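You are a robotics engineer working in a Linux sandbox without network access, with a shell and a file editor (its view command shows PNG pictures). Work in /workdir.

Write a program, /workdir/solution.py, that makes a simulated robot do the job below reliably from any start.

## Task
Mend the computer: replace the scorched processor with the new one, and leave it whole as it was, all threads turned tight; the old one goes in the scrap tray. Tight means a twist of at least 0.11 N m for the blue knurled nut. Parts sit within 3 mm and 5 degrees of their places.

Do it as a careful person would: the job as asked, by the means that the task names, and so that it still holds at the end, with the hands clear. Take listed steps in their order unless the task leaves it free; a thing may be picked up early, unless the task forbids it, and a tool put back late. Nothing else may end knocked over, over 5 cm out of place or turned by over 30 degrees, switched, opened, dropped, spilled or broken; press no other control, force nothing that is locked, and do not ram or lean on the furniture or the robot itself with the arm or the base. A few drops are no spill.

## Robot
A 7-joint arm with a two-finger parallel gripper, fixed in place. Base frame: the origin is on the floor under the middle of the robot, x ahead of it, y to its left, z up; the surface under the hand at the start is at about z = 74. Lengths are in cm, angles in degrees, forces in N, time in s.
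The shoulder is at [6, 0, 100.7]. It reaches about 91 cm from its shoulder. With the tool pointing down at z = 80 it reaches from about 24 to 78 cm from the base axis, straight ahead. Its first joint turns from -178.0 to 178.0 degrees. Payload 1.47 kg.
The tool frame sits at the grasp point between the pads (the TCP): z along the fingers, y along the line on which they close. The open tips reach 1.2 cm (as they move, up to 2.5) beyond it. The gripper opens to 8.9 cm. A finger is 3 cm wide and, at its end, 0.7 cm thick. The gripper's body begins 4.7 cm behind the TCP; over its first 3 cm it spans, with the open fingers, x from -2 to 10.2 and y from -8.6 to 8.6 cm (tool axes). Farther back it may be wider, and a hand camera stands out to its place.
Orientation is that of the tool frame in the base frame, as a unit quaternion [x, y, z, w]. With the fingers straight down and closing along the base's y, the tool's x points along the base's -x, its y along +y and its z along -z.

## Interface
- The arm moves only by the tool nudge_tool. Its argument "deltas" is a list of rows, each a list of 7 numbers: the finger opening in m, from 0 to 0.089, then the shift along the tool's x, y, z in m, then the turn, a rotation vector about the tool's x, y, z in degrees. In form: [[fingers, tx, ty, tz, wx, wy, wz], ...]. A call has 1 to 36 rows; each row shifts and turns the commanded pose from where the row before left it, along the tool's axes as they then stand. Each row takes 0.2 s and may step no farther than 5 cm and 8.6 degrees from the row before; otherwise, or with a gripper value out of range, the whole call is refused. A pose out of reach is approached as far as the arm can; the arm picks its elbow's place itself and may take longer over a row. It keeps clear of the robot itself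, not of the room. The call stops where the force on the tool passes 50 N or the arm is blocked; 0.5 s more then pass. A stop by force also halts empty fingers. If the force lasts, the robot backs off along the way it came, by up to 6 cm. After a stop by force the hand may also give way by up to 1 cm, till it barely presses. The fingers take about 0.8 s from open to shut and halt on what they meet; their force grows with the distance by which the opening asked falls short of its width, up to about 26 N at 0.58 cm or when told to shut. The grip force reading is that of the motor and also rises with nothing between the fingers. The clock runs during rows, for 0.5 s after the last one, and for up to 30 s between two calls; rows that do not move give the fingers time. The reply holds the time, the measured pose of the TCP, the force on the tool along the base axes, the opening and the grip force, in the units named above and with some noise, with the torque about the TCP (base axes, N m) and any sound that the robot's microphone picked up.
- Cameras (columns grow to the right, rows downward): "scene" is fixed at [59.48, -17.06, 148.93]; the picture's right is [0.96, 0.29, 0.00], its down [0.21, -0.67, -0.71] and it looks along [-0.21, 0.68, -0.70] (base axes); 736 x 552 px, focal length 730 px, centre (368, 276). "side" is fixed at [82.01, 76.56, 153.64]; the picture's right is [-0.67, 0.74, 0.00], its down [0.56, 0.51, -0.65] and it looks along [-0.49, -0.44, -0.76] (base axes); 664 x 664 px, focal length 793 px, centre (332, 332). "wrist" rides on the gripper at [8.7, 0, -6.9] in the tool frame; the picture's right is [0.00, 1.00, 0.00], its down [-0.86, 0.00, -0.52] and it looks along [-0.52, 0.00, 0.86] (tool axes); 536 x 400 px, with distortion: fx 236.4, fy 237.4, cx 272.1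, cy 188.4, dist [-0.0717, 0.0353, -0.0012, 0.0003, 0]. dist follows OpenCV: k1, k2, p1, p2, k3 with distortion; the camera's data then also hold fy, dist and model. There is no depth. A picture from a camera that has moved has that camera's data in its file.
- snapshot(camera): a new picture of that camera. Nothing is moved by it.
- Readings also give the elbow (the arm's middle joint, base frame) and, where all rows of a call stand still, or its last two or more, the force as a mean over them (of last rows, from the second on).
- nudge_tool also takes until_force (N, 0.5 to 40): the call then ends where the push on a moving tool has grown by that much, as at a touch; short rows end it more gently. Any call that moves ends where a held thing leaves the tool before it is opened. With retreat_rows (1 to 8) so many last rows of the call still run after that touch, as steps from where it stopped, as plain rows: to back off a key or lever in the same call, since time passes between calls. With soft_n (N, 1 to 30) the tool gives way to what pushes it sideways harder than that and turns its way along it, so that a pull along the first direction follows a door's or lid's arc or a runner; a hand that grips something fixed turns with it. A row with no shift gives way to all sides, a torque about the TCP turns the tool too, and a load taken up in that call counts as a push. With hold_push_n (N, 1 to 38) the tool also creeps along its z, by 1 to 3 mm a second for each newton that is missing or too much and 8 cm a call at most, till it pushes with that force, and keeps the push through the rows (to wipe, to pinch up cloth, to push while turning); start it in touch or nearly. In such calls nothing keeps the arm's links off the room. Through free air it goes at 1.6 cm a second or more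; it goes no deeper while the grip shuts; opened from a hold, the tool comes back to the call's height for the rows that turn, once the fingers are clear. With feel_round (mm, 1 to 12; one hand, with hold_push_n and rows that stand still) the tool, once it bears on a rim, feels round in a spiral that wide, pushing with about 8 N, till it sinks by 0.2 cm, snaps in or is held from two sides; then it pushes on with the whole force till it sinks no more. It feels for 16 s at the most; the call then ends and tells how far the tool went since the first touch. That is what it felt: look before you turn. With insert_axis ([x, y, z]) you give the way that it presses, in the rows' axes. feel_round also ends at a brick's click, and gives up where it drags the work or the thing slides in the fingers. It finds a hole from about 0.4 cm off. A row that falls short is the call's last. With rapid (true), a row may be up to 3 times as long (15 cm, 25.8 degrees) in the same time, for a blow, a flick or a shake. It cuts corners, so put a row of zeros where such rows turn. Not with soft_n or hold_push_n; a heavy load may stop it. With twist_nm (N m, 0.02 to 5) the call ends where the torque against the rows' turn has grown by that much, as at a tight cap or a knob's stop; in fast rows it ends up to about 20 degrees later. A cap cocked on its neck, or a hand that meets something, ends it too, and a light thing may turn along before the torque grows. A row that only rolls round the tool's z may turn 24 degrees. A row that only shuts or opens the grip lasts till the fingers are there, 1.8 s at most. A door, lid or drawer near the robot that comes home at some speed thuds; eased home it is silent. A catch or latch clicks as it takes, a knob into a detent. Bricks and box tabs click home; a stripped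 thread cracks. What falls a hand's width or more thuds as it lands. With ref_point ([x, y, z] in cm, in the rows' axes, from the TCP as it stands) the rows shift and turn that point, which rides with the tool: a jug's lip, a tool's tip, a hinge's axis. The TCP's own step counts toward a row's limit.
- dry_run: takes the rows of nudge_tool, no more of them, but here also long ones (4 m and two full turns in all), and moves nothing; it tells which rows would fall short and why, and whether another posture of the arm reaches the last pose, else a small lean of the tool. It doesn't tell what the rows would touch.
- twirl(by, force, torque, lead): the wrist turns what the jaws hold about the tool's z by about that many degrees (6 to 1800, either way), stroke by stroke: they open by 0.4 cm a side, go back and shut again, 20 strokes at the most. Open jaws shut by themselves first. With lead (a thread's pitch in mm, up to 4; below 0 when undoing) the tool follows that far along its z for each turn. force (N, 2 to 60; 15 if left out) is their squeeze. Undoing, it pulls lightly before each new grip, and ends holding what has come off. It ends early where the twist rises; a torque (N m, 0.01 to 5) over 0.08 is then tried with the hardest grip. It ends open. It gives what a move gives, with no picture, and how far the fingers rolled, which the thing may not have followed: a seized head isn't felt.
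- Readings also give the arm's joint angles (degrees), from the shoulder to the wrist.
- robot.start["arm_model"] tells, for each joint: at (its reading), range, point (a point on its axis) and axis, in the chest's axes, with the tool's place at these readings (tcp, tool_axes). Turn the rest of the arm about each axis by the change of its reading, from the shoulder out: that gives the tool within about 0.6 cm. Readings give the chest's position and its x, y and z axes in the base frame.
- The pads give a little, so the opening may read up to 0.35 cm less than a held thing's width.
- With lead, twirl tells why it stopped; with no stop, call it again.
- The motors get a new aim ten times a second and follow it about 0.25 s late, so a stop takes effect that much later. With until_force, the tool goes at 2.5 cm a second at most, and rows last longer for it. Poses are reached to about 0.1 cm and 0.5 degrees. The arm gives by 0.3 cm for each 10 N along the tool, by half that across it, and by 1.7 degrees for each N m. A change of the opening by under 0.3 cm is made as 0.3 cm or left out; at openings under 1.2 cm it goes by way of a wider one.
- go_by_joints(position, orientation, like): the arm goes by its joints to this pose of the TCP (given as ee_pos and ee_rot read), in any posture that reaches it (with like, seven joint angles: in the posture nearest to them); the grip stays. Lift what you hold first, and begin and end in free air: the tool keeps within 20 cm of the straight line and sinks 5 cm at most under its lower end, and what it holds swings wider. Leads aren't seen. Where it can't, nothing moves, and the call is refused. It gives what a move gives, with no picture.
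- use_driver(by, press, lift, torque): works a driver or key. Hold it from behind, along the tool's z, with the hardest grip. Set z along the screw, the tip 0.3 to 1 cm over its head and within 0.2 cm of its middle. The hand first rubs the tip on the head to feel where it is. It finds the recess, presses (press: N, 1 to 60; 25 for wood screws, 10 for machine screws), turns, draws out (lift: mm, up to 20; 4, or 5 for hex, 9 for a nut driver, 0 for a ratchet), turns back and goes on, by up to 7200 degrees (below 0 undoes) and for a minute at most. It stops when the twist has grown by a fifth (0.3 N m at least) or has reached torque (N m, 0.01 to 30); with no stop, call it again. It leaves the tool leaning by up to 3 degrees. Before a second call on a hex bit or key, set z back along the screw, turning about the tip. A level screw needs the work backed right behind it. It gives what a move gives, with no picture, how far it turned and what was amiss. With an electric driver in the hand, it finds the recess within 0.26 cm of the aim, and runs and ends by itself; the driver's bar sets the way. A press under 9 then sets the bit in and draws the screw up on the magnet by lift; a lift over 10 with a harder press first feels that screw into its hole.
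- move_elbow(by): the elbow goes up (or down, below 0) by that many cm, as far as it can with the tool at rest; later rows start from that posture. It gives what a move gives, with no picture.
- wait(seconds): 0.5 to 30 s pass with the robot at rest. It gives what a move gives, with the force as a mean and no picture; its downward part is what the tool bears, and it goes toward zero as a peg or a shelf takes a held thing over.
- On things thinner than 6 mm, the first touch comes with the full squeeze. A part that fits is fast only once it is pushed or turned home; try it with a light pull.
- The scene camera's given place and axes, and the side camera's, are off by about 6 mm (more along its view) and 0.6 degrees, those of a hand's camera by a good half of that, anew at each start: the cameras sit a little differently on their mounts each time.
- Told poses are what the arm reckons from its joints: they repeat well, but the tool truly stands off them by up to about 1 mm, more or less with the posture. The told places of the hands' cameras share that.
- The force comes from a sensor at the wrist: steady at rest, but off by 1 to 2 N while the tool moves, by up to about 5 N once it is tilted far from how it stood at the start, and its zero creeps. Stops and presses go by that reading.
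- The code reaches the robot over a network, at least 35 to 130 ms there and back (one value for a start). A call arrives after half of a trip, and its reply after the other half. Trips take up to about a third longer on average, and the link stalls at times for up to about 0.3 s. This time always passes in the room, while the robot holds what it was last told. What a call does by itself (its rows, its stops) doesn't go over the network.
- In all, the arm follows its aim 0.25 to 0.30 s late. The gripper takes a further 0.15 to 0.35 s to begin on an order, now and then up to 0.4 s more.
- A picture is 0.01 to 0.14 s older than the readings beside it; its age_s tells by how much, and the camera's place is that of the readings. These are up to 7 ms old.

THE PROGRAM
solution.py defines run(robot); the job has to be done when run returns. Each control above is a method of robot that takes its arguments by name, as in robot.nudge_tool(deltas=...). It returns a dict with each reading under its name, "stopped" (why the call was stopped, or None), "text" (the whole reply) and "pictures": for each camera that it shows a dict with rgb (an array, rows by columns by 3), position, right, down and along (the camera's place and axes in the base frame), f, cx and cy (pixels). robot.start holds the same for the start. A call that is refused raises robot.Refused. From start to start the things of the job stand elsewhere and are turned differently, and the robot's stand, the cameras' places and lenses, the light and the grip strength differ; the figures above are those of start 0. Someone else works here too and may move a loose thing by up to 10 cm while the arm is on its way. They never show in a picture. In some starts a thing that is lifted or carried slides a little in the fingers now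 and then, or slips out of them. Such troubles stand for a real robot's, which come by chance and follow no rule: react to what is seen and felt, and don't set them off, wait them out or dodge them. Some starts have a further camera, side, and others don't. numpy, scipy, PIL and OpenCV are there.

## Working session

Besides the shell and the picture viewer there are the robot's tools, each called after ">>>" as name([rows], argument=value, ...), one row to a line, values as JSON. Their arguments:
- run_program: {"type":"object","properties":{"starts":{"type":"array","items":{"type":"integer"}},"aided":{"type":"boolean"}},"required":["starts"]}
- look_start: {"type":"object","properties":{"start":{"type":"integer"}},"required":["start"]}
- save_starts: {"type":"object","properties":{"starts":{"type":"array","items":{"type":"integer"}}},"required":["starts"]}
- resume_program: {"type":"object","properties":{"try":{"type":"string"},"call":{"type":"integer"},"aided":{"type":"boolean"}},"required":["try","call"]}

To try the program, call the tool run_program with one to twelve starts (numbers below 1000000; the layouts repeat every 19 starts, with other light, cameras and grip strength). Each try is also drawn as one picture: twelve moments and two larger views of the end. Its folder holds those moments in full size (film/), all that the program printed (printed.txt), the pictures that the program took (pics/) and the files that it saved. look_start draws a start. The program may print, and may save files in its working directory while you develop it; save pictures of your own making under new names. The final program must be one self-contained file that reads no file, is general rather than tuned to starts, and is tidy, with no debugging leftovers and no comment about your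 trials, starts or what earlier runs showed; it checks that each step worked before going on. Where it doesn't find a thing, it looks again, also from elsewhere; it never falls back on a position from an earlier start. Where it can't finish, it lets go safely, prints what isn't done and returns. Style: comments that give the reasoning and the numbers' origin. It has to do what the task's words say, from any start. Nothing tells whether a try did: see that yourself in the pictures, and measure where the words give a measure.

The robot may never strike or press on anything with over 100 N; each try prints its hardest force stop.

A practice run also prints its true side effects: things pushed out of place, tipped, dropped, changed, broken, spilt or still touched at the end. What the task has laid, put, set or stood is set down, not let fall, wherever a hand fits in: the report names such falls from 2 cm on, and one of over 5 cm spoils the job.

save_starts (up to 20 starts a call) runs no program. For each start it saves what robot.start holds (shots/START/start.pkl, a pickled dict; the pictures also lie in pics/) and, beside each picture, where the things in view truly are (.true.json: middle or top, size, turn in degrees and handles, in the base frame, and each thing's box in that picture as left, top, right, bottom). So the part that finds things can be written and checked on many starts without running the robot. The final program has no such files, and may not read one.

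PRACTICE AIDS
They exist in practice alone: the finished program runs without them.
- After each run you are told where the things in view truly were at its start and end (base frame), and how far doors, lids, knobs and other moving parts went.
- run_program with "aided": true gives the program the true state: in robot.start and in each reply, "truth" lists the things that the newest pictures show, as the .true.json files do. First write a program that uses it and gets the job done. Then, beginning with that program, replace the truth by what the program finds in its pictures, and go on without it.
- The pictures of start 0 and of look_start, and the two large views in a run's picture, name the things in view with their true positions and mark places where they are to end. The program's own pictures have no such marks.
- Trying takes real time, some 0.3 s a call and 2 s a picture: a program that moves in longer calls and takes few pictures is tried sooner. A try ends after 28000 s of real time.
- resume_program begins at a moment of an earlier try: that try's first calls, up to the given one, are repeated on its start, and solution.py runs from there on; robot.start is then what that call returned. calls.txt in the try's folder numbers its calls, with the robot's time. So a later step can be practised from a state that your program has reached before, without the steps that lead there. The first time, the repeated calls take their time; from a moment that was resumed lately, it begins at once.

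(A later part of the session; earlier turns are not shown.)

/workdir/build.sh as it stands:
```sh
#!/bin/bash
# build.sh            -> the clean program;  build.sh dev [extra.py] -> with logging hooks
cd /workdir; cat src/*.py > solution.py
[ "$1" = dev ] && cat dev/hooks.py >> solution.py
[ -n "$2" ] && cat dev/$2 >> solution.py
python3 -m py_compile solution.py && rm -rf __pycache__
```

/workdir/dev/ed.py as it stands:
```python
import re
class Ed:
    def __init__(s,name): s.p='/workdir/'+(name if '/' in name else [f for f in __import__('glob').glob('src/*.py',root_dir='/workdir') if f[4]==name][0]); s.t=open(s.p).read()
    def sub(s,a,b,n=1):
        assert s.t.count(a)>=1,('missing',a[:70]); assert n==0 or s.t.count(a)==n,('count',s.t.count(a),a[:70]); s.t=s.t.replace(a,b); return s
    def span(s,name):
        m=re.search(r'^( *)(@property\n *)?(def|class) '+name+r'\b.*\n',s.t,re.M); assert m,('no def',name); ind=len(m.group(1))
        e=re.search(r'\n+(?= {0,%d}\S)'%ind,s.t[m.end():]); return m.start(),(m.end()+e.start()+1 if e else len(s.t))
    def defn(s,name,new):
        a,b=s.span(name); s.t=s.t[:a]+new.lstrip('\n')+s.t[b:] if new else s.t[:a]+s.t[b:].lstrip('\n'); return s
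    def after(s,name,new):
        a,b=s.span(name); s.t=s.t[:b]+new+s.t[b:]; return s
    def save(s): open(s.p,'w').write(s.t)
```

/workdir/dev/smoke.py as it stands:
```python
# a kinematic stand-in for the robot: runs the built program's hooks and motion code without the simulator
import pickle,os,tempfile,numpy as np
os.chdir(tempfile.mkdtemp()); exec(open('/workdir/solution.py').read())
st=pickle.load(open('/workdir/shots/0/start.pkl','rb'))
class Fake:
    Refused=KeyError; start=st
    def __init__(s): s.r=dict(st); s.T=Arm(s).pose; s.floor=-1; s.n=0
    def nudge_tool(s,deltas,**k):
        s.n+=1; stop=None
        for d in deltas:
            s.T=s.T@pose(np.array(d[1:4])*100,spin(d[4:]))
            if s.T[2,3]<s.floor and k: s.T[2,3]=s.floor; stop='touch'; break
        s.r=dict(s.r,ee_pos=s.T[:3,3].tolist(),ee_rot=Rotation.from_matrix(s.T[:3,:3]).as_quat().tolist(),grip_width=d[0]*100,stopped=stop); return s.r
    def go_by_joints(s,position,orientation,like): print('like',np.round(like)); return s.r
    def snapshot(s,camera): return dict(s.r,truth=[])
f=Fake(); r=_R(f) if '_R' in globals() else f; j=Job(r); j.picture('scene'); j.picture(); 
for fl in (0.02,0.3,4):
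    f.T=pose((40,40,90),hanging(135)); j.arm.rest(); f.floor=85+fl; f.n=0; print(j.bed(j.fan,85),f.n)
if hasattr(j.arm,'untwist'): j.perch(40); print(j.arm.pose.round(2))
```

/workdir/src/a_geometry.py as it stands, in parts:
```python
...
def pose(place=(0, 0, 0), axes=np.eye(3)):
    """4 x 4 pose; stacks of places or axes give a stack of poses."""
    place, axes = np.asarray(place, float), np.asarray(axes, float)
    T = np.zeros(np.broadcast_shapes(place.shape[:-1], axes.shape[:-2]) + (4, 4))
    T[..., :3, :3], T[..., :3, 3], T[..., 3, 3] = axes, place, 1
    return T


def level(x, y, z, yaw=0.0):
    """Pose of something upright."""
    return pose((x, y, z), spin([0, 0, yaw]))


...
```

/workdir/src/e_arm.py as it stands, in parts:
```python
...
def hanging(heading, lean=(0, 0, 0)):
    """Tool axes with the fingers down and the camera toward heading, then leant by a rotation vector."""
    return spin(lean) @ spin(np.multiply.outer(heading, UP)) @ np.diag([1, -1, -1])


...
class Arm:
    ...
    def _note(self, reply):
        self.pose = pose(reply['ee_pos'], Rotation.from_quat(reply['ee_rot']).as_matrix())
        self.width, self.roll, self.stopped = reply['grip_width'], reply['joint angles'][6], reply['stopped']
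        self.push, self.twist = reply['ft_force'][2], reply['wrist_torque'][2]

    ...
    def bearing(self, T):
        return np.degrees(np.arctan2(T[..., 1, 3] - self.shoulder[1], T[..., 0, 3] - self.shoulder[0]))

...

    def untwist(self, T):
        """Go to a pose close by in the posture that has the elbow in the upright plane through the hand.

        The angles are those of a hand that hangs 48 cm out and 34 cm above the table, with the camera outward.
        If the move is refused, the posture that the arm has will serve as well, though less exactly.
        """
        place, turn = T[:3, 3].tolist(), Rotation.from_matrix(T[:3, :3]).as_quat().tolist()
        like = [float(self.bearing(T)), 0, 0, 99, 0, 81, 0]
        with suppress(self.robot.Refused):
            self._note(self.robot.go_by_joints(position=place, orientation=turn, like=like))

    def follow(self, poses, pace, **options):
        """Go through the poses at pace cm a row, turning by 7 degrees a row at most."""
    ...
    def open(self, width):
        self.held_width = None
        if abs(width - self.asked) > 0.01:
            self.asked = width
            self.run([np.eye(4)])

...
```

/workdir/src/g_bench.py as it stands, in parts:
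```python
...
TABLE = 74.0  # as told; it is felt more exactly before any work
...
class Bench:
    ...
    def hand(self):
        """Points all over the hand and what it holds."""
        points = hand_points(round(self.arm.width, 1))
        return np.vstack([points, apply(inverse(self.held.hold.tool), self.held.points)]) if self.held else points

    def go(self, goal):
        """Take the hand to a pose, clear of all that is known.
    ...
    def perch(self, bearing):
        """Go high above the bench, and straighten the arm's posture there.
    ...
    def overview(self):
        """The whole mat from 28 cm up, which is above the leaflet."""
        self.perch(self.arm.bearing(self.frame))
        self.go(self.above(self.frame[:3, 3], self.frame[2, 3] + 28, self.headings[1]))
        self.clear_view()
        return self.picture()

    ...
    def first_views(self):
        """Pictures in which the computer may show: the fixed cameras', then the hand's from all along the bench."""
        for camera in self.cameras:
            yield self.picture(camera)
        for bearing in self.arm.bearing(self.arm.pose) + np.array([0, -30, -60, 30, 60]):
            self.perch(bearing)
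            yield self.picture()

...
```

```bash
cd /workdir && for s in 102 110 16 12; do echo == $s; grep GBJ runs/029_start$s/log.txt | cut -c1-170 | head -9; python3 - <<E
import pickle,numpy as np
J=pickle.load(open('/workdir/runs/029_start$s/joints.pkl','rb'))
a=np.array([j[3] for j in J[8:]]); print(a.min(0).round(),a.max(0).round())
E
done; grep -n -B12 -A8 '!!' runs/029_start102/log.txt | cut -c1-200
```

```text
== 102
  GBJ #3 dt 0.9 [50.0, 0.0, 7.0, 98.0, -0.0, 82.0, 0.0] -> [50.0, 0.0, 7.0, 98.0, -0.0, 82.0, 0.0] [-0.01, -0.05, 0.02] None
  GBJ #29 dt 0.9 [49.0, 0.0, 6.0, 98.0, -0.0, 82.0, 0.0] -> [49.0, 0.0, 7.0, 98.0, -0.0, 82.0, 0.0] [0.0, 0.06, -0.01] None
  GBJ #123 dt 1.5 [20.0, -0.0, 36.0, 99.0, -0.0, 81.0, 0.0] -> [20.0, 0.0, 36.0, 98.0, 0.0, 82.0, -0.0] [-0.02, -0.02, -0.02] None
  GBJ #200 dt 2.1 [-12.0, 0.0, 68.0, 98.0, -0.0, 81.0, 0.0] -> [-12.0, 0.0, 68.0, 98.0, -0.0, 81.0, -0.0] [0.0, -0.03, -0.06] None
  GBJ #247 dt 1.6 [19.0, 0.0, 37.0, 98.0, -0.0, 81.0, 0.0] -> [19.0, 0.0, 37.0, 98.0, -0.0, 82.0, 0.0] [0.04, 0.02, 0.0] None
  GBJ #273 dt 1.8 [10.0, -0.0, 46.0, 99.0, -0.0, 81.0, 0.0] -> [10.0, 0.0, 46.0, 98.0, 0.0, 82.0, 0.0] [0.0, -0.05, 0.0] None
  GBJ #299 dt 1.9 [4.0, -0.0, 52.0, 99.0, 0.0, 81.0, -0.0] -> [4.0, 0.0, 52.0, 98.0, -0.0, 82.0, 0.0] [-0.01, 0.02, 0.02] None
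  GBJ #345 dt 2.4 [-22.0, 4.0, 81.0, 97.0, -4.0, 82.0, 3.0] -> [21.0, 0.0, 35.0, 98.0, 0.0, 82.0, 0.0] [0.04, 0.01, -0.03] None
  GBJ #382 dt 2.8 [-46.0, -31.0, 80.0, 96.0, 31.0, 90.0, -23.0] -> [47.0, 0.0, 9.0, 98.0, -0.0, 82.0, 0.0] [0.0, -0.01, -0.07] None
[ -70.  -37.  -53.   65.  -36.   22. -137.] [105.  61. 123. 163.  39.  90. 122.]
== 110
  GBJ #3 dt 1.1 [37.0, 0.0, 13.0, 98.0, -0.0, 82.0, 0.0] -> [37.0, 0.0, 13.0, 98.0, -0.0, 82.0, 0.0] [-0.0, 0.03, -0.05] None
  GBJ #29 dt 1.2 [28.0, 0.0, 21.0, 98.0, 0.0, 81.0, 0.0] -> [28.0, 0.0, 21.0, 98.0, 0.0, 81.0, 0.0] [-0.05, -0.03, -0.01] None
  GBJ #125 dt 2.8 [-54.0, -36.0, 78.0, 96.0, 35.0, 92.0, -26.0] -> [39.0, 0.0, 10.0, 98.0, 0.0, 82.0, 0.0] [-0.06, -0.03, -0.07] None
  GBJ #202 dt 1.7 [8.0, -0.0, 42.0, 98.0, 0.0, 81.0, -0.0] -> [8.0, 0.0, 42.0, 98.0, -0.0, 82.0, 0.0] [-0.02, 0.04, 0.09] None
  GBJ #231 dt 2.0 [-12.0, -0.0, 61.0, 99.0, 0.0, 81.0, 0.0] -> [-12.0, -0.0, 61.0, 98.0, 0.0, 81.0, -0.0] [0.0, -0.06, 0.05] None
  GBJ #259 dt 2.5 [-34.0, 6.0, 86.0, 98.0, -6.0, 82.0, 4.0] -> [23.0, 0.0, 26.0, 98.0, 0.0, 82.0, -0.0] [0.02, -0.02, 0.02] None
  GBJ #290 dt 1.2 [24.0, 0.0, 26.0, 98.0, -0.0, 82.0, 1.0] -> [24.0, 0.0, 26.0, 98.0, -0.0, 82.0, -0.0] [-0.04, -0.05, -0.02] None
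  GBJ #318 dt 1.6 [7.0, 0.0, 42.0, 98.0, 0.0, 81.0, 0.0] -> [7.0, 0.0, 42.0, 98.0, 0.0, 82.0, -0.0] [0.01, -0.04, 0.05] None
  GBJ #363 dt 1.9 [-6.0, 0.0, 55.0, 98.0, -0.0, 82.0, 0.0] -> [-6.0, 0.0, 55.0, 98.0, -0.0, 82.0, 0.0] [0.06, 0.01, 0.0] None
[ -54.  -36.  -15.   76.  -57.   28. -126.] [ 66.  57.  86. 142.  35.  92. 121.]
== 16
  GBJ #3 dt 2.6 [-102.0, -8.0, 89.0, 98.0, 8.0, 82.0, -6.0] -> [-28.0, 0.0, 20.0, 98.0, 0.0, 82.0, 0.0] [0.03, -0.03, 0.0] None
  GBJ #29 dt 1.1 [-20.0, 0.0, 13.0, 98.0, 0.0, 82.0, 0.0] -> [-20.0, 0.0, 13.0, 98.0, -0.0, 81.0, 0.0] [0.02, -0.03, -0.03] None
  GBJ #125 dt 1.1 [-18.0, 0.0, 12.0, 98.0, -0.0, 82.0, 0.0] -> [-18.0, 0.0, 11.0, 98.0, -0.0, 82.0, 0.0] [-0.03, -0.01, 0.02] None
  GBJ #197 dt 1.2 [-20.0, 1.0, 13.0, 97.0, -0.0, 82.0, 0.0] -> [-20.0, 0.0, 13.0, 98.0, 0.0, 81.0, -0.0] [0.01, 0.05, -0.03] None
  GBJ #224 dt 1.1 [-21.0, 0.0, 14.0, 98.0, 0.0, 82.0, 0.0] -> [-21.0, 0.0, 14.0, 98.0, 0.0, 81.0, 0.0] [-0.0, -0.04, 0.02] None
  GBJ #253 dt 1.1 [-20.0, 0.0, 13.0, 98.0, -0.0, 81.0, 0.0] -> [-20.0, 0.0, 13.0, 98.0, 0.0, 82.0, 0.0] [-0.05, -0.04, -0.01] None
  GBJ #279 dt 1.1 [2.0, 0.0, -9.0, 98.0, -0.0, 82.0, 0.0] -> [2.0, 0.0, -9.0, 98.0, -0.0, 82.0, 0.0] [-0.01, 0.03, -0.02] None
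  GBJ #303 dt 1.1 [5.0, 1.0, -12.0, 97.0, 0.0, 82.0, -1.0] -> [5.0, 0.0, -12.0, 98.0, 0.0, 82.0, 0.0] [0.01, 0.01, -0.04] None
  GBJ #346 dt 1.4 [18.0, 1.0, -25.0, 98.0, 0.0, 82.0, 0.0] -> [18.0, 0.0, -25.0, 98.0, 0.0, 82.0, -0.0] [-0.02, -0.03, 0.04] None
[ -21.  -37.  -49.   97.  -34.   21. -125.] [ 44.  25.  37. 176.  34.  82. 121.]
== 12
  GBJ #3 dt 1.3 [73.0, 0.0, -21.0, 98.0, 0.0, 82.0, 0.0] -> [73.0, 0.0, -21.0, 98.0, 0.0, 81.0, -0.0] [-0.08, -0.01, 0.08] None
  GBJ #29 dt 1.1 [62.0, 0.0, -12.0, 98.0, 0.0, 82.0, -0.0] -> [62.0, 0.0, -12.0, 98.0, 0.0, 82.0, -0.0] [-0.0, 0.04, 0.0] None
  GBJ #125 dt 1.3 [24.0, -0.0, 26.0, 98.0, 0.0, 81.0, -0.0] -> [24.0, 0.0, 26.0, 98.0, 0.0, 81.0, -0.0] [0.02, 0.01, 0.05] None
  GBJ #209 dt 1.9 [-4.0, 1.0, 54.0, 98.0, -0.0, 82.0, 0.0] -> [-4.0, 1.0, 54.0, 98.0, -0.0, 82.0, 0.0] [0.01, -0.01, -0.05] None
  GBJ #237 dt 2.7 [-45.0, -9.0, 90.0, 98.0, 8.0, 82.0, -7.0] -> [25.0, 0.0, 25.0, 98.0, 0.0, 82.0, -0.0] [-0.02, -0.01, -0.04] None
  GBJ #265 dt 1.5 [16.0, 0.0, 34.0, 98.0, -0.0, 81.0, -0.0] -> [16.0, 0.0, 34.0, 98.0, -0.0, 82.0, -0.0] [0.03, 0.04, 0.01] None
  GBJ #292 dt 1.3 [25.0, 0.0, 25.0, 98.0, 0.0, 82.0, -0.0] -> [25.0, 0.0, 25.0, 98.0, -0.0, 82.0, 0.0] [-0.02, 0.01, -0.04] None
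  GBJ #326 dt 1.9 [4.0, 0.0, 46.0, 98.0, 0.0, 82.0, 0.0] -> [4.0, 0.0, 46.0, 98.0, 0.0, 82.0, 0.0] [0.06, 0.01, 0.02] None
  GBJ #373 dt 1.4 [20.0, 0.0, 30.0, 98.0, 0.0, 82.0, 0.0] -> [20.0, 0.0, 30.0, 98.0, 0.0, 82.0, -0.0] [-0.0, -0.02, -0.03] None
[ -45.  -17.  -85.   98.  -23.   22. -134.] [128.  40.  90. 163.  44.  82. 126.]
310-pick blue nut #448 t775
311-  J 66 [70.0, -4.0, 10.0, 150.0, 1.0, 33.0, -55.0] [12.0, 36.0, 81.0]
312-  fit[66] nut c0.83 o0.59 s0.71 moved [-0.04, 0.04, 0.0] [0.0, 0.0, -0.2] err [0.03, 0.06, 0.03] yaw -5.3 ttilt 0
313-  settle 2 calls left [-0.01, -0.0, 0.02] [0.1, 0.1, -0.1] target [12.13, 35.76, 78.53]
314-   #455 t793 rows 8 {'until_force': 2.5} p[12.14, 35.76, 76.78] F[-1.0, 0.2, 0.3] T0.0 w3.56 g0.1 j7 -53.9 
315-   #456 t794 rows 1 {'until_force': 2.5} p[12.13, 35.76, 76.8] F[-1.1, 0.2, 0.4] T0.01 w3.56 g0.1 j7 -54.0 
316-   #457 t795 rows 1 {'until_force': 2.5} p[12.1, 35.77, 76.67] F[-0.8, 0.4, 0.5] T0.01 w3.56 g0.0 j7 -53.9 
317-  J 67 [70.0, 5.0, 10.0, 151.0, -1.0, 24.0, -54.0] [12.0, 36.0, 77.0]
318-  fit[67] nut c0.57 o0.47 s0.70 moved [-0.0, -0.0, -0.02] [0.0, -0.8, 0.0] err [0.01, 0.05, -0.09] yaw -5.0 ttilt 1
319-   #461 t798 rows 1 {'until_force': 10} p[12.11, 35.73, 77.12] F[-0.8, 0.4, -0.1] T0.01 w2.59 g21.4 j7 -54.2 
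320-insert blue nut #461 t798
321-   #462 t802 rows 21 {'until_force': 6} p[17.8, 37.9, 79.34] F[-1.1, 0.1, 0.4] T0.0 w1.67 g0.1 j7 -60.8 @ 7: the held thing left the tool; the commanded pose is now the measured one
322:!! Failed in insert: a part slipped out of the fingers #462 p[17.8, 37.9, 79.3]
323-free_hand  #462 t802
324-   #464 t807 rows 5 {'until_force': 10} p[17.76, 37.89, 89.98] F[-0.9, 0.2, 0.3] T0.0 w1.8 g0.1 j7 -63.3 
325-overview  #464 t807
326-  GBJ #466 dt 0.8 [51.0, 0.0, 5.0, 98.0, 0.0, 82.0, 0.0] -> [51.0, 0.0, 5.0, 98.0, 0.0, 82.0, 0.0] [-0.01, -0.03, 0.03] None
327-  J 68 [51.0, 3.0, 5.0, 105.0, -0.0, 73.0, 11.0] [34.0, 41.0, 102.0]
328-  fit[68] case c0.39 o0.79 s0.98 moved [-0.0, 0.03, 0.0] [0.0, 0.0, -0.0] err [-0.02, 0.08] yaw -0.1 ttilt 0
329-  fit[68] tray c0.84 o0.44 s0.51 moved [0.07, -0.01, 0.0] [0.0, 0.0, 0.0] err [-0.09, 0.12] yaw -180.0 ttilt 0
330-  fit[68] carrier c0.52 o0.68 s0.87 moved [-0.02, -0.02, 0.0] [0.0, 0.0, -0.5] err [0.02, 0.07] yaw -90.0 ttilt 0
```

```bash
cd /workdir && python3 - <<'E'
import pickle,numpy as np
J=pickle.load(open('/workdir/runs/029_start110/joints.pkl','rb'))
last=None
for n,tag,p,j,el in J:
    if n>135: break
    j=np.array(j); b=np.degrees(np.arctan2(p[1],p[0]-6)); side=-np.sin(np.radians(b))*(el[0]-6)+np.cos(np.radians(b))*el[1]
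    if last is None or np.abs(j[:6]-last[:6]).max()>4:
        print(n,tag,np.round(p).astype(int).tolist(),'b%.0f'%b,j.round().astype(int).tolist(),'elbow side %.1f z %.1f'%(side,el[2])); last=j
E
```

```text
2 survey [37, 37, 108] b50 [37, 0, 13, 98, 0, 82, 0] elbow side -0.0 z 130.0
4 survey [44, 45, 102] b50 [40, 24, 13, 76, -6, 80, 8] elbow side -1.7 z 125.3
7 survey [48, 41, 89] b44 [45, 26, -1, 95, 0, 59, 89] elbow side 0.1 z 124.9
10 survey [41, 41, 90] b49 [37, 18, 14, 106, -6, 57, 8] elbow side -1.9 z 127.0
13 survey [40, 48, 89] b55 [32, 30, 28, 92, -16, 62, -70] elbow side -5.0 z 123.8
19 feel_table [41, 47, 86] b54 [31, 32, 28, 95, -17, 58, -71] elbow side -5.2 z 123.1
28 overview [37, 36, 108] b49 [28, 0, 21, 98, 0, 81, 0] elbow side 0.0 z 130.0
30 overview [44, 44, 102] b49 [33, 24, 22, 79, -9, 79, 9] elbow side -2.6 z 125.6
34 find [29, 59, 90] b68 [44, 42, 36, 76, -24, 70, -53] elbow side -6.4 z 119.8
37 find [29, 59, 90] b68 [55, 38, 20, 77, -13, 67, 30] elbow side -3.4 z 120.8
40 find [29, 59, 90] b68 [66, 36, 4, 77, -3, 66, 115] elbow side -0.7 z 121.2
43 find [30, 59, 82] b68 [66, 42, 4, 82, -3, 57, 115] elbow side -0.7 z 119.2
46 find [29, 59, 82] b68 [54, 43, 20, 82, -16, 58, 33] elbow side -4.2 z 118.7
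49 find [30, 59, 82] b68 [42, 48, 37, 81, -31, 61, -50] elbow side -8.0 z 117.3
53 unscrew [41, 47, 89] b54 [21, 33, 41, 93, -23, 63, -67] elbow side -7.6 z 123.1
58 unscrew [41, 47, 85] b54 [22, 36, 39, 95, -26, 58, -65] elbow side -7.9 z 121.9
59 unscrew [41, 47, 85] b54 [49, 30, 5, 96, -3, 54, 106] elbow side -1.0 z 123.6
62 unscrew [41, 47, 85] b54 [15, 40, 49, 95, -34, 60, -116] elbow side -10.4 z 120.8
64 unscrew [41, 47, 85] b54 [49, 30, 5, 96, -3, 54, 102] elbow side -1.0 z 123.4
67 unscrew [41, 47, 85] b54 [15, 40, 49, 95, -34, 61, -120] elbow side -10.3 z 120.8
69 unscrew [41, 47, 85] b54 [48, 30, 6, 96, -4, 54, 102] elbow side -1.2 z 123.5
72 unscrew [41, 47, 85] b54 [14, 41, 50, 94, -35, 61, -120] elbow side -10.6 z 120.5
74 unscrew [41, 47, 85] b54 [48, 30, 6, 96, -3, 54, 101] elbow side -1.2 z 123.6
77 unscrew [41, 47, 85] b54 [15, 40, 49, 94, -34, 61, -120] elbow side -10.4 z 120.7
79 unscrew [41, 47, 85] b54 [49, 30, 5, 96, -3, 54, 101] elbow side -1.0 z 123.5
82 unscrew [41, 47, 85] b54 [15, 40, 49, 94, -34, 61, -121] elbow side -10.3 z 120.8
84 unscrew [41, 47, 85] b53 [48, 30, 6, 96, -4, 54, 102] elbow side -1.1 z 123.6
87 unscrew [41, 47, 85] b53 [15, 41, 50, 94, -35, 61, -119] elbow side -10.5 z 120.7
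89 unscrew [41, 48, 85] b54 [49, 30, 6, 96, -3, 54, 101] elbow side -1.2 z 123.6
92 unscrew [41, 47, 85] b54 [15, 40, 49, 94, -34, 61, -120] elbow side -10.4 z 120.8
94 unscrew [41, 47, 85] b54 [49, 30, 5, 96, -4, 54, 102] elbow side -1.0 z 123.5
97 unscrew [41, 47, 85] b54 [15, 40, 49, 94, -34, 61, -121] elbow side -10.3 z 120.9
100 unscrew [41, 47, 85] b54 [49, 30, 5, 96, -3, 54, 102] elbow side -0.9 z 123.6
103 unscrew [41, 47, 85] b54 [16, 40, 48, 94, -33, 61, -120] elbow side -10.1 z 120.9
106 unscrew [41, 47, 85] b54 [49, 30, 5, 96, -2, 55, 101] elbow side -1.0 z 123.6
109 unscrew [41, 47, 85] b54 [16, 40, 48, 94, -33, 61, -120] elbow side -10.1 z 121.0
114 set_down [30, 33, 78] b54 [-6, 18, 58, 140, -29, 33, -119] elbow side -8.1 z 127.6
121 set_down [30, 33, 81] b54 [-14, 12, 68, 140, -18, 37, -126] elbow side -5.6 z 129.0
124 overview [37, 36, 108] b49 [-54, -36, 78, 96, 35, 92, -26] elbow side 14.7 z 125.0
125 gbj [37, 36, 108] b49 [39, 0, 10, 98, 0, 82, 0] elbow side -0.0 z 130.0
126 overview [44, 44, 102] b49 [41, 23, 11, 79, -4, 79, 6] elbow side -1.3 z 125.8
131 unscrew [48, 41, 89] b45 [26, 27, 22, 95, -11, 60, -83] elbow side -3.6 z 124.6
135 unscrew [48, 41, 85] b45 [27, 30, 21, 98, -13, 54, -82] elbow side -4.0 z 123.6
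```

```bash
cd /workdir/dev && PYTHONPATH=. python3 - <<'E'
from ed import Ed
e=Ed('e')
e.defn('untwist','''
    def untwist(self, T):
        """Go to a pose close by in the posture that has the elbow in the upright plane through the hand.

        The angles are those of a hand that hangs 38 cm out and 34 cm above the table, with the camera outward.
        If the move is refused, the posture that the arm has will serve as well, though less exactly.
        """
        place, turn = T[:3, 3].tolist(), Rotation.from_matrix(T[:3, :3]).as_quat().tolist()
        like = [float(self.bearing(T)), -19, 0, 118, 0, 81, 0]
        with suppress(self.robot.Refused):
            self._note(self.robot.go_by_joints(position=place, orientation=turn, like=like))
''').save()
g=Ed('g')
g.defn('perch','''
    def aloft(self, bearing, out):
        """A pose high above the bench, so far out from the shoulder, with the camera outward."""
        return level(*self.arm.shoulder[:2], TABLE, bearing) @ pose((out, 0, 34), hanging(0))

    def straighten_arm(self):
        """The elbow drifts aside from move to move, and the error of the told poses changes with it.

        It is brought back well short of the leaflet, and of 48 cm out, where the first and third joints line up.
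        """
        T = self.aloft(self.arm.bearing(self.frame), 38)
        self.go(T)
        self.arm.untwist(T)
''')
g.sub('''            self.perch(bearing)
''','''            self.go(self.aloft(bearing, 48))
''')
g.sub('self.perch(self.arm.bearing(self.frame))','self.straighten_arm()',2).save()
s=Ed('dev/smoke.py'); s.sub("j.perch(40)","j.frame=level(40,40,74); j.straighten_arm()").save()
E
cd /workdir && ./build.sh dev && python3 dev/smoke.py && awk 'length>120' src/*.py
```

```text
True 3
True 9
False 8
like [ 50. -19.   0. 118.   0.  81.   0.]
[[  0.65   0.76   0.    30.62]
 [  0.76  -0.65   0.    28.96]
 [  0.     0.    -1.   108.  ]
 [  0.     0.     0.     1.  ]]
```

>>> run_program(starts=[102,110,16,6], aided=true)

```text
start 102: the program ran to its end; ended at 1286 s after 753 calls; force stops 0; side effects: none; picture: runs/030_start102/film.png
truly, at the start (base frame, cm): new processor middle [30.2, 61.9, 76.1], turned -44.0 degrees; finned cooling block middle [33.6, 40.7, 78.7], turned -45.0 degrees; processor fan middle [33.6, 40.7, 81.3], turned -45.0 degrees; blue knurled nut middle [30.3, 43.9, 83.0], turned -45.0 degrees; blue knurled nut middle [36.8, 37.4, 83.0], turned -45.0 degrees; scrap tray top [44.6, 21.4, 74.4], turned -85.0 degrees; open computer case middle [33.6, 40.7, 78.6], turned -45.0 degrees
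truly, at the end (base frame, cm): new processor middle [33.5, 40.5, 76.8], turned -45.0 degrees; finned cooling block middle [33.6, 40.6, 78.7], turned -45.0 degrees; processor fan middle [33.5, 40.5, 81.3], turned -45.0 degrees; blue knurled nut middle [30.3, 43.8, 83.0], turned -19.0 degrees; blue knurled nut middle [36.8, 37.3, 83.0], turned -125.0 degrees; scorched processor middle [44.5, 21.5, 74.7], turned -165.0 degrees; scrap tray top [44.6, 21.4, 74.4], turned -85.0 degrees; open computer case middle [33.5, 40.6, 78.6], turned -45.0 degrees; processor carrier middle [30.2, 61.9, 74.9], turned -44.0 degrees; scrap tray middle [44.6, 21.4, 75.2], turned -85.0 degrees; computer leaflet middle [55.4, 61.3, 87.3], turned -41.0 degrees
#371 Mishap: the fan is not where it was.
Done: the new processor is in, and both nuts are tight.
calls 753 time 1286.1

start 110: the program ran to its end; ended at 1404 s after 794 calls; force stops 0; side effects: none; picture: runs/030_start110/film.png
truly, at the start (base frame, cm): new processor middle [29.4, 59.2, 76.1], turned -65.0 degrees; finned cooling block middle [44.2, 44.2, 78.7], turned -45.0 degrees; processor fan middle [44.2, 44.2, 81.3], turned -45.0 degrees; blue knurled nut middle [40.9, 47.4, 83.0], turned -45.0 degrees; blue knurled nut middle [47.4, 40.9, 83.0], turned -45.0 degrees; scrap tray top [62.0, 32.4, 74.4], turned -47.0 degrees; open computer case middle [44.2, 44.2, 78.6], turned -45.0 degrees; scrap tray middle [62.0, 32.4, 75.2], turned -47.0 degrees
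truly, at the end (base frame, cm): new processor middle [44.2, 44.1, 76.8], turned -45.0 degrees; finned cooling block middle [44.2, 44.1, 78.7], turned -45.0 degrees; processor fan middle [44.2, 44.1, 81.3], turned -45.0 degrees; blue knurled nut middle [40.9, 47.4, 83.0], turned -12.0 degrees; blue knurled nut middle [47.4, 40.9, 83.0], turned -134.0 degrees; scorched processor middle [62.0, 31.5, 74.7], turned -105.0 degrees; scrap tray top [62.0, 32.4, 74.4], turned -47.0 degrees; open computer case middle [44.2, 44.1, 78.6], turned -45.0 degrees; scrap tray middle [62.0, 32.4, 75.2], turned -47.0 degrees; processor carrier middle [29.4, 59.2, 74.9], turned -65.0 degrees; computer leaflet middle [69.4, 63.6, 87.3], turned -62.0 degrees
#293 Mishap: a part slipped out of the fingers.
Done: the new processor is in, and both nuts are tight.
calls 794 time 1403.7

start 16: the program ran to its end; ended at 1242 s after 755 calls; force stops 0; side effects: none; picture: runs/030_start16/film.png
truly, at the start (base frame, cm): new processor middle [44.3, 14.0, 76.1], turned -91.0 degrees; finned cooling block middle [47.5, -5.0, 78.7], turned -90.0 degrees; processor fan middle [47.5, -5.0, 81.3], turned -90.0 degrees; blue knurled nut middle [47.5, -0.4, 83.0], turned -90.0 degrees; blue knurled nut middle [47.5, -9.6, 83.0], turned -90.0 degrees; scrap tray top [52.2, -23.7, 74.4], turned -85.0 degrees; open computer case middle [47.5, -5.0, 78.6], turned -90.0 degrees; computer leaflet middle [76.7, -7.9, 87.3], turned -100.0 degrees; scrap tray middle [52.2, -23.7, 75.2], turned -85.0 degrees; processor carrier middle [44.3, 14.0, 74.9], turned -91.0 degrees
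truly, at the end (base frame, cm): new processor middle [47.4, -5.0, 76.8], turned -90.0 degrees; finned cooling block middle [47.4, -5.0, 78.7], turned -90.0 degrees; processor fan middle [47.4, -4.9, 81.3], turned -90.0 degrees; blue knurled nut middle [47.5, -0.4, 83.0], turned -65.0 degrees; blue knurled nut middle [47.4, -9.6, 83.0], turned -47.0 degrees; scorched processor middle [52.4, -23.5, 74.7], turned -150.0 degrees; scrap tray top [52.2, -23.7, 74.4], turned -85.0 degrees; open computer case middle [47.4, -5.0, 78.6], turned -90.0 degrees; scrap tray middle [52.2, -23.7, 75.2], turned -85.0 degrees; processor carrier middle [44.3, 14.0, 74.9], turned -91.0 degrees; computer leaflet middle [76.7, -7.9, 87.3], turned -100.0 degrees
Done: the new processor is in, and both nuts are tight.
calls 755 time 1241.7

start 6: the program ran to its end; ended at 1198 s after 705 calls; force stops 0; side effects: none; picture: runs/030_start6/film.png
truly, at the start (base frame, cm): new processor middle [36.5, 46.6, 76.1], turned -62.0 degrees; finned cooling block middle [44.2, 30.1, 78.7], turned -45.0 degrees; processor fan middle [44.2, 30.1, 81.3], turned -45.0 degrees; blue knurled nut middle [40.9, 33.3, 83.0], turned -45.0 degrees; blue knurled nut middle [47.4, 26.8, 83.0], turned -45.0 degrees; scrap tray top [58.5, 10.7, 74.4], turned -21.0 degrees; scrap tray middle [58.5, 10.7, 75.2], turned -21.0 degrees
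truly, at the end (base frame, cm): new processor middle [44.1, 30.0, 76.8], turned -45.0 degrees; finned cooling block middle [44.2, 29.9, 78.7], turned -45.0 degrees; processor fan middle [44.1, 29.9, 81.3], turned -45.0 degrees; blue knurled nut middle [40.9, 33.2, 83.0], turned -158.0 degrees; blue knurled nut middle [47.4, 26.7, 83.0], turned 3.0 degrees; scorched processor middle [57.5, 10.7, 74.7], turned -75.0 degrees; scrap tray top [58.5, 10.7, 74.4], turned -21.0 degrees; open computer case middle [44.1, 30.0, 78.6], turned -45.0 degrees; processor carrier middle [36.5, 46.6, 74.9], turned -62.0 degrees; computer leaflet middle [64.8, 48.7, 87.3], turned -51.0 degrees; scrap tray middle [58.5, 10.7, 75.2], turned -21.0 degrees
Done: the new processor is in, and both nuts are tight.
calls 705 time 1197.8
```

```bash
cd /workdir && for s in 102 110 16 6; do echo == $s; grep GBJ runs/030_start$s/log.txt | sed 's/\.0//g' | cut -c1-150 | head -8; python3 - <<E
import pickle,numpy as np
J=pickle.load(open('/workdir/runs/030_start$s/joints.pkl','rb'))
a=np.array([j[3] for j in J[8:]]); print(a.min(0).round(),a.max(0).round())
E
done; grep -n -B14 -A22 '!!' runs/030_start102/log.txt | cut -c1-200
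```

```text
== 102
  GBJ #3 dt 1 [43, -20, 12, 118, 4, 81, -4] -> [54, -19, 3, 118, 1, 81, -1] [-05, 01, -01] None
  GBJ #29 dt 1 [43, -20, 10, 118, 4, 81, -4] -> [54, -19, 2, 118, 1, 82, -1] [04, 0, -01] None
  GBJ #120 dt 1.8 [4, -26, 40, 117, 17, 84, -16] -> [54, -19, 2, 118, 1, 81, -0] [0, -01, -05] None
  GBJ #197 dt 1.5 [21, -22, 28, 118, 10, 82, -10] -> [54, -19, 2, 118, 0, 81, -0] [01, 0, 0] None
  GBJ #231 dt 1.1 [42, -20, 11, 118, 4, 81, -4] -> [54, -19, 2, 118, 1, 81, -1] [06, -01, 05] None
  GBJ #257 dt 1.2 [34, -20, 18, 117, 6, 82, -6] -> [54, -19, 1, 118, 0, 82, -0] [0, 01, 03] None
  GBJ #285 dt 1.1 [66, -20, -9, 118, -3, 81, 3] -> [54, -19, 2, 118, 0, 81, -0] [-05, 06, -03] None
  GBJ #311 dt 1.5 [21, -22, 28, 118, 10, 82, -10] -> [54, -19, 2, 118, 0, 82, -0] [-05, -02, 02] None
[   4.  -26.  -29.   64.  -26.    7. -130.] [ 90.  49.  55. 162.  23.  84. 132.]
== 110
  GBJ #3 dt 1.3 [26, -21, 19, 117, 7, 82, -6] -> [47, -19, 2, 118, 1, 81, -1] [05, 01, -03] None
  GBJ #29 dt 1.2 [34, -20, 12, 118, 4, 81, -4] -> [47, -19, 2, 118, 0, 81, -0] [-0, 0, 04] None
  GBJ #120 dt 1.9 [-11, -30, 45, 117, 21, 86, -21] -> [47, -19, 1, 118, 1, 81, -1] [-02, 0, -03] None
  GBJ #197 dt 1.7 [5, -24, 35, 117, 14, 83, -13] -> [48, -19, 1, 118, 0, 81, -0] [-0, -02, 0] None
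  GBJ #224 dt 1.1 [31, -20, 15, 118, 5, 82, -5] -> [48, -19, 1, 118, 0, 81, -1] [04, -01, 0] None
  GBJ #251 dt 1.4 [21, -21, 22, 118, 8, 82, -8] -> [48, -19, 1, 118, 0, 81, -1] [02, 02, -02] None
  GBJ #277 dt 0.9 [45, -20, 4, 118, 1, 81, -1] -> [48, -19, 1, 118, 0, 81, -0] [02, 01, 01] None
  GBJ #297 dt 1.4 [17, -22, 26, 117, 9, 82, -9] -> [48, -19, 1, 118, 0, 82, -0] [-0, 01, 0] None
[ -11.  -30.  -33.   77.  -24.   26. -156.] [ 84.  43.  45. 143.  21.  86. 122.]
== 16
  GBJ #3 dt 1.8 [-61, -27, 42, 117, 18, 84, -17] -> [-8, -19, -0, 118, 0, 81, -0] [-02, -02, -04] None
  GBJ #29 dt 0.8 [-9, -19, 2, 118, 1, 81, -1] -> [-9, -19, 2, 118, 0, 81, -1] [04, -01, -03] None
  GBJ #119 dt 1.2 [-28, -20, 18, 118, 6, 82, -5] -> [-6, -19, -0, 118, -0, 81, 0] [02, -05, -06] None
  GBJ #190 dt 1.2 [-30, -20, 19, 117, 6, 82, -6] -> [-7, -19, 0, 118, 0, 81, -0] [03, -05, -03] None
  GBJ #216 dt 1 [-15, -19, 7, 118, 2, 82, -2] -> [-7, -19, 0, 118, 0, 81, -0] [04, -01, 02] None
  GBJ #243 dt 1 [-18, -19, 9, 117, 3, 82, -3] -> [-7, -19, 0, 118, 0, 81, 0] [-03, 0, -01] None
  GBJ #269 dt 1 [5, -20, -10, 118, -4, 82, 3] -> [-4, -19, -2, 118, -1, 81, 1] [-0, 0, -01] None
  GBJ #307 dt 0.9 [-9, -19, 2, 118, 0, 82, -1] -> [-6, -19, -0, 118, -0, 82, 0] [-02, 04, 05] None
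[ -30.  -34.  -27.  117.  -23.   21. -124.] [ 26.  26.  25. 176.  42.  82. 121.]
== 6
  GBJ #3 dt 1.2 [14, -20, 20, 117, 7, 82, -6] -> [37, -19, 1, 118, 0, 82, 0] [01, -04, 0] None
  GBJ #29 dt 1 [25, -20, 11, 118, 4, 81, -3] -> [36, -19, 2, 118, 0, 81, -1] [02, 0, -01] None
  GBJ #125 dt 1.7 [-6, -25, 36, 117, 14, 84, -13] -> [37, -19, 1, 117, 0, 82, -0] [06, -02, 03] None
  GBJ #197 dt 1.5 [6, -22, 26, 118, 9, 82, -9] -> [37, -19, 1, 118, 0, 81, -0] [02, -01, 0] None
  GBJ #224 dt 1.1 [19, -20, 16, 118, 5, 82, -5] -> [37, -19, 1, 118, 0, 81, -0] [03, -04, -05] None
  GBJ #250 dt 1.1 [20, -20, 16, 117, 5, 82, -4] -> [37, -19, 1, 118, 0, 82, -0] [01, -05, 0] None
  GBJ #277 dt 0.9 [31, -19, 6, 118, 2, 82, -2] -> [36, -19, 2, 118, 1, 82, -1] [03, -05, 03] None
  GBJ #316 dt 1.2 [18, -21, 17, 118, 6, 81, -5] -> [37, -19, 1, 118, 0, 81, -0] [-01, -04, -01] None
[  -6.  -26.  -38.  102.  -17.   21. -136.] [ 86.  29.  36. 163.  28.  84. 123.]
246-  fit[48] carrier c0.52 o0.69 s0.83 moved [0.02, -0.0, 0.0] [0.0, 0.0, 0.8] err [0.01, 0.05] yaw -179.6 ttilt 0
247-  fit[48] nut c0.88 o0.53 s0.94 moved [0.03, 0.28, 0.0] [0.0, 0.0, -0.2] err [0.1, 0.1, 0.05] yaw -4.2 ttilt 0
248-  fit[48] nut c0.84 o0.55 s0.94 moved [-0.01, 0.25, 0.0] [0.0, 0.0, -0.3] err [0.14, 0.2, 0.05] yaw 126.7 ttilt 0
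249-  fit[48] fan c1.03 o0.51 s0.88 moved [0.12, 0.14, 0.0] [0.0, 0.0, 0.0] err [0.16, 0.01, 0.0] yaw 0.1 ttilt 0
250-  fit[48] old c0.46 o0.70 s0.76 moved [-0.07, -0.04, 0.0] [0.0, 0.0, -0.1] err [0.12, 0.09, -0.02] yaw 0.2 ttilt 0
251-sits_right cooling block #358 t640
252-  J 49 [48.0, 11.0, 8.0, 121.0, -2.0, 48.0, -77.0] [34.0, 41.0, 87.0]
253-  J 50 [59.0, 12.0, -3.0, 120.0, 1.0, 48.0, 10.0] [34.0, 41.0, 86.0]
254-  J 51 [65.0, 11.0, -10.0, 121.0, 2.0, 48.0, 99.0] [34.0, 41.0, 86.0]
255-  fit[51] case c0.43 o0.78 s0.92 moved [-0.02, -0.02, 0.0] [0.0, 0.0, -0.0] err [-0.04, 0.06] yaw -0.1 ttilt 0
256-  exam[51] cooling block c0.73 o0.63 s0.78 scores [2.46, 2.46, 1.69, 1.69, 1.09, 1.09, 0.66, 0.66] moved [0.06, 0.01, -0.03] [-0.2, 0.4, 0.0] z 78.69 tilt 0 err [0.01, 0.03, -0.01] yaw -0.0 ttilt 
257-pick fan #367 t656
258-  J 52 [65.0, -0.0, 10.0, 147.0, 0.0, 34.0, -60.0] [16.0, 37.0, 81.0]
259-  fit[52] fan c-0.29 o0.18 s0.20 moved [-1.38, 0.1, 0.0] [0.0, 0.0, 1.2] err [2.66, -4.47, 0.0] yaw 0.3 ttilt 0
260:!! Failed in pick: the fan is not where it was #371 p[16.1, 36.8, 81.2]
261-free_hand  #371 t670
262-   #373 t674 rows 3 {'until_force': 10} p[16.05, 36.81, 89.97] F[-0.9, 0.2, 0.1] T0.01 w5.96 g0.0 j7 -62.0 
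263-overview  #373 t674
264-  GBJ #375 dt 0.9 [46.0, -19.0, 8.0, 118.0, 3.0, 81.0, -3.0] -> [53.0, -19.0, 2.0, 118.0, 1.0, 82.0, -0.0] [-0.04, 0.04, 0.01] None
265-  J 53 [52.0, 2.0, 4.0, 105.0, -0.0, 72.0, 11.0] [34.0, 41.0, 102.0]
266-  fit[53] case c0.41 o0.80 s0.98 moved [0.05, 0.06, 0.0] [0.0, 0.0, -0.1] err [0.04, 0.06] yaw -0.2 ttilt 0
267-  fit[53] tray c0.85 o0.48 s0.54 moved [0.04, 0.02, 0.0] [0.0, 0.0, -0.3] err [-0.03, 0.05] yaw -0.2 ttilt 0
268-  fit[53] carrier c0.59 o0.70 s0.84 moved [-0.04, -0.06, 0.0] [0.0, 0.0, 0.1] err [0.1, 0.05] yaw 179.8 ttilt 0
269-  fit[53] nut c0.83 o0.52 s0.92 moved [0.05, 0.25, 0.0] [0.0, 0.0, 0.4] err [0.1, 0.06, 0.05] yaw -3.6 ttilt 0
270-  fit[53] nut c0.85 o0.53 s0.94 moved [0.02, 0.24, 0.0] [0.0, 0.0, 0.2] err [0.16, 0.18, 0.05] yaw 127.2 ttilt 0
271-find fan #379 t682
272-  J 54 [63.0, -12.0, 11.0, 141.0, 3.0, 51.0, -62.0] [16.0, 37.0, 90.0]
273-  J 55 [57.0, -12.0, 18.0, 141.0, 5.0, 51.0, 25.0] [16.0, 37.0, 90.0]
274-  J 56 [45.0, -14.0, 29.0, 141.0, 9.0, 51.0, 113.0] [16.0, 37.0, 90.0]
275-  hunt[56] fan c0.99 o0.49 s0.80 at [12.6, 42.2, 74.8] tilt 0 err [0.09, -0.06, -0.1] yaw -179.9 ttilt 0 2.1s
276-  hunt[56] fan c0.99 o0.49 s0.79 at [12.6, 42.2, 74.8] tilt 1 err [0.1, -0.06, -0.07] yaw -179.9 ttilt 0 2.1s
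277-  hunt[56] fan c0.99 o0.49 s0.79 at [12.6, 42.2, 74.8] tilt 0 err [0.09, -0.06, -0.1] yaw 0.1 ttilt 0 2.1s
278-  hunt[56] fan c0.99 o0.49 s0.80 at [12.6, 42.2, 74.8] tilt 1 err [0.09, -0.06, -0.1] yaw 0.1 ttilt 0 3.9s
279-  hunt[56] fan c0.99 o0.49 s0.80 at [12.6, 42.2, 74.8] tilt 1 err [0.09, -0.06, -0.1] yaw -179.9 ttilt 0 3.9s
280-  hunt[56] fan c0.99 o0.49 s0.80 at [12.6, 42.2, 74.8] tilt 1 err [0.09, -0.06, -0.1] yaw 0.1 ttilt 0 3.9s
281-  J 57 [46.0, 8.0, 34.0, 137.0, -8.0, 37.0, 132.0] [13.0, 42.0, 82.0]
282-  J 58 [38.0, 9.0, 43.0, 137.0, -10.0, 37.0, 44.0] [13.0, 42.0, 82.0]
```

```bash
cd /workdir && rm -rf src_bak_030 && cp -r src src_bak_030 && ./build.sh && python3 dev/smoke.py | head -4 && python3 dev/unused.py; awk 'length>120' solution.py; grep -c '' solution.py; md5sum solution.py; grep -n "_log\|pickle\|open(" solution.py | grep -v "arm.open\|def open\|self.open"
```

```text
True 3
True 9
False 8
like [ 50. -19.   0. 118.   0.  81.   0.]
unused ['_']
undefined []
tidied {'frame'}
tidied {'frame'}
1857
b322c0207ef559d0875a057312f73876  solution.py
```

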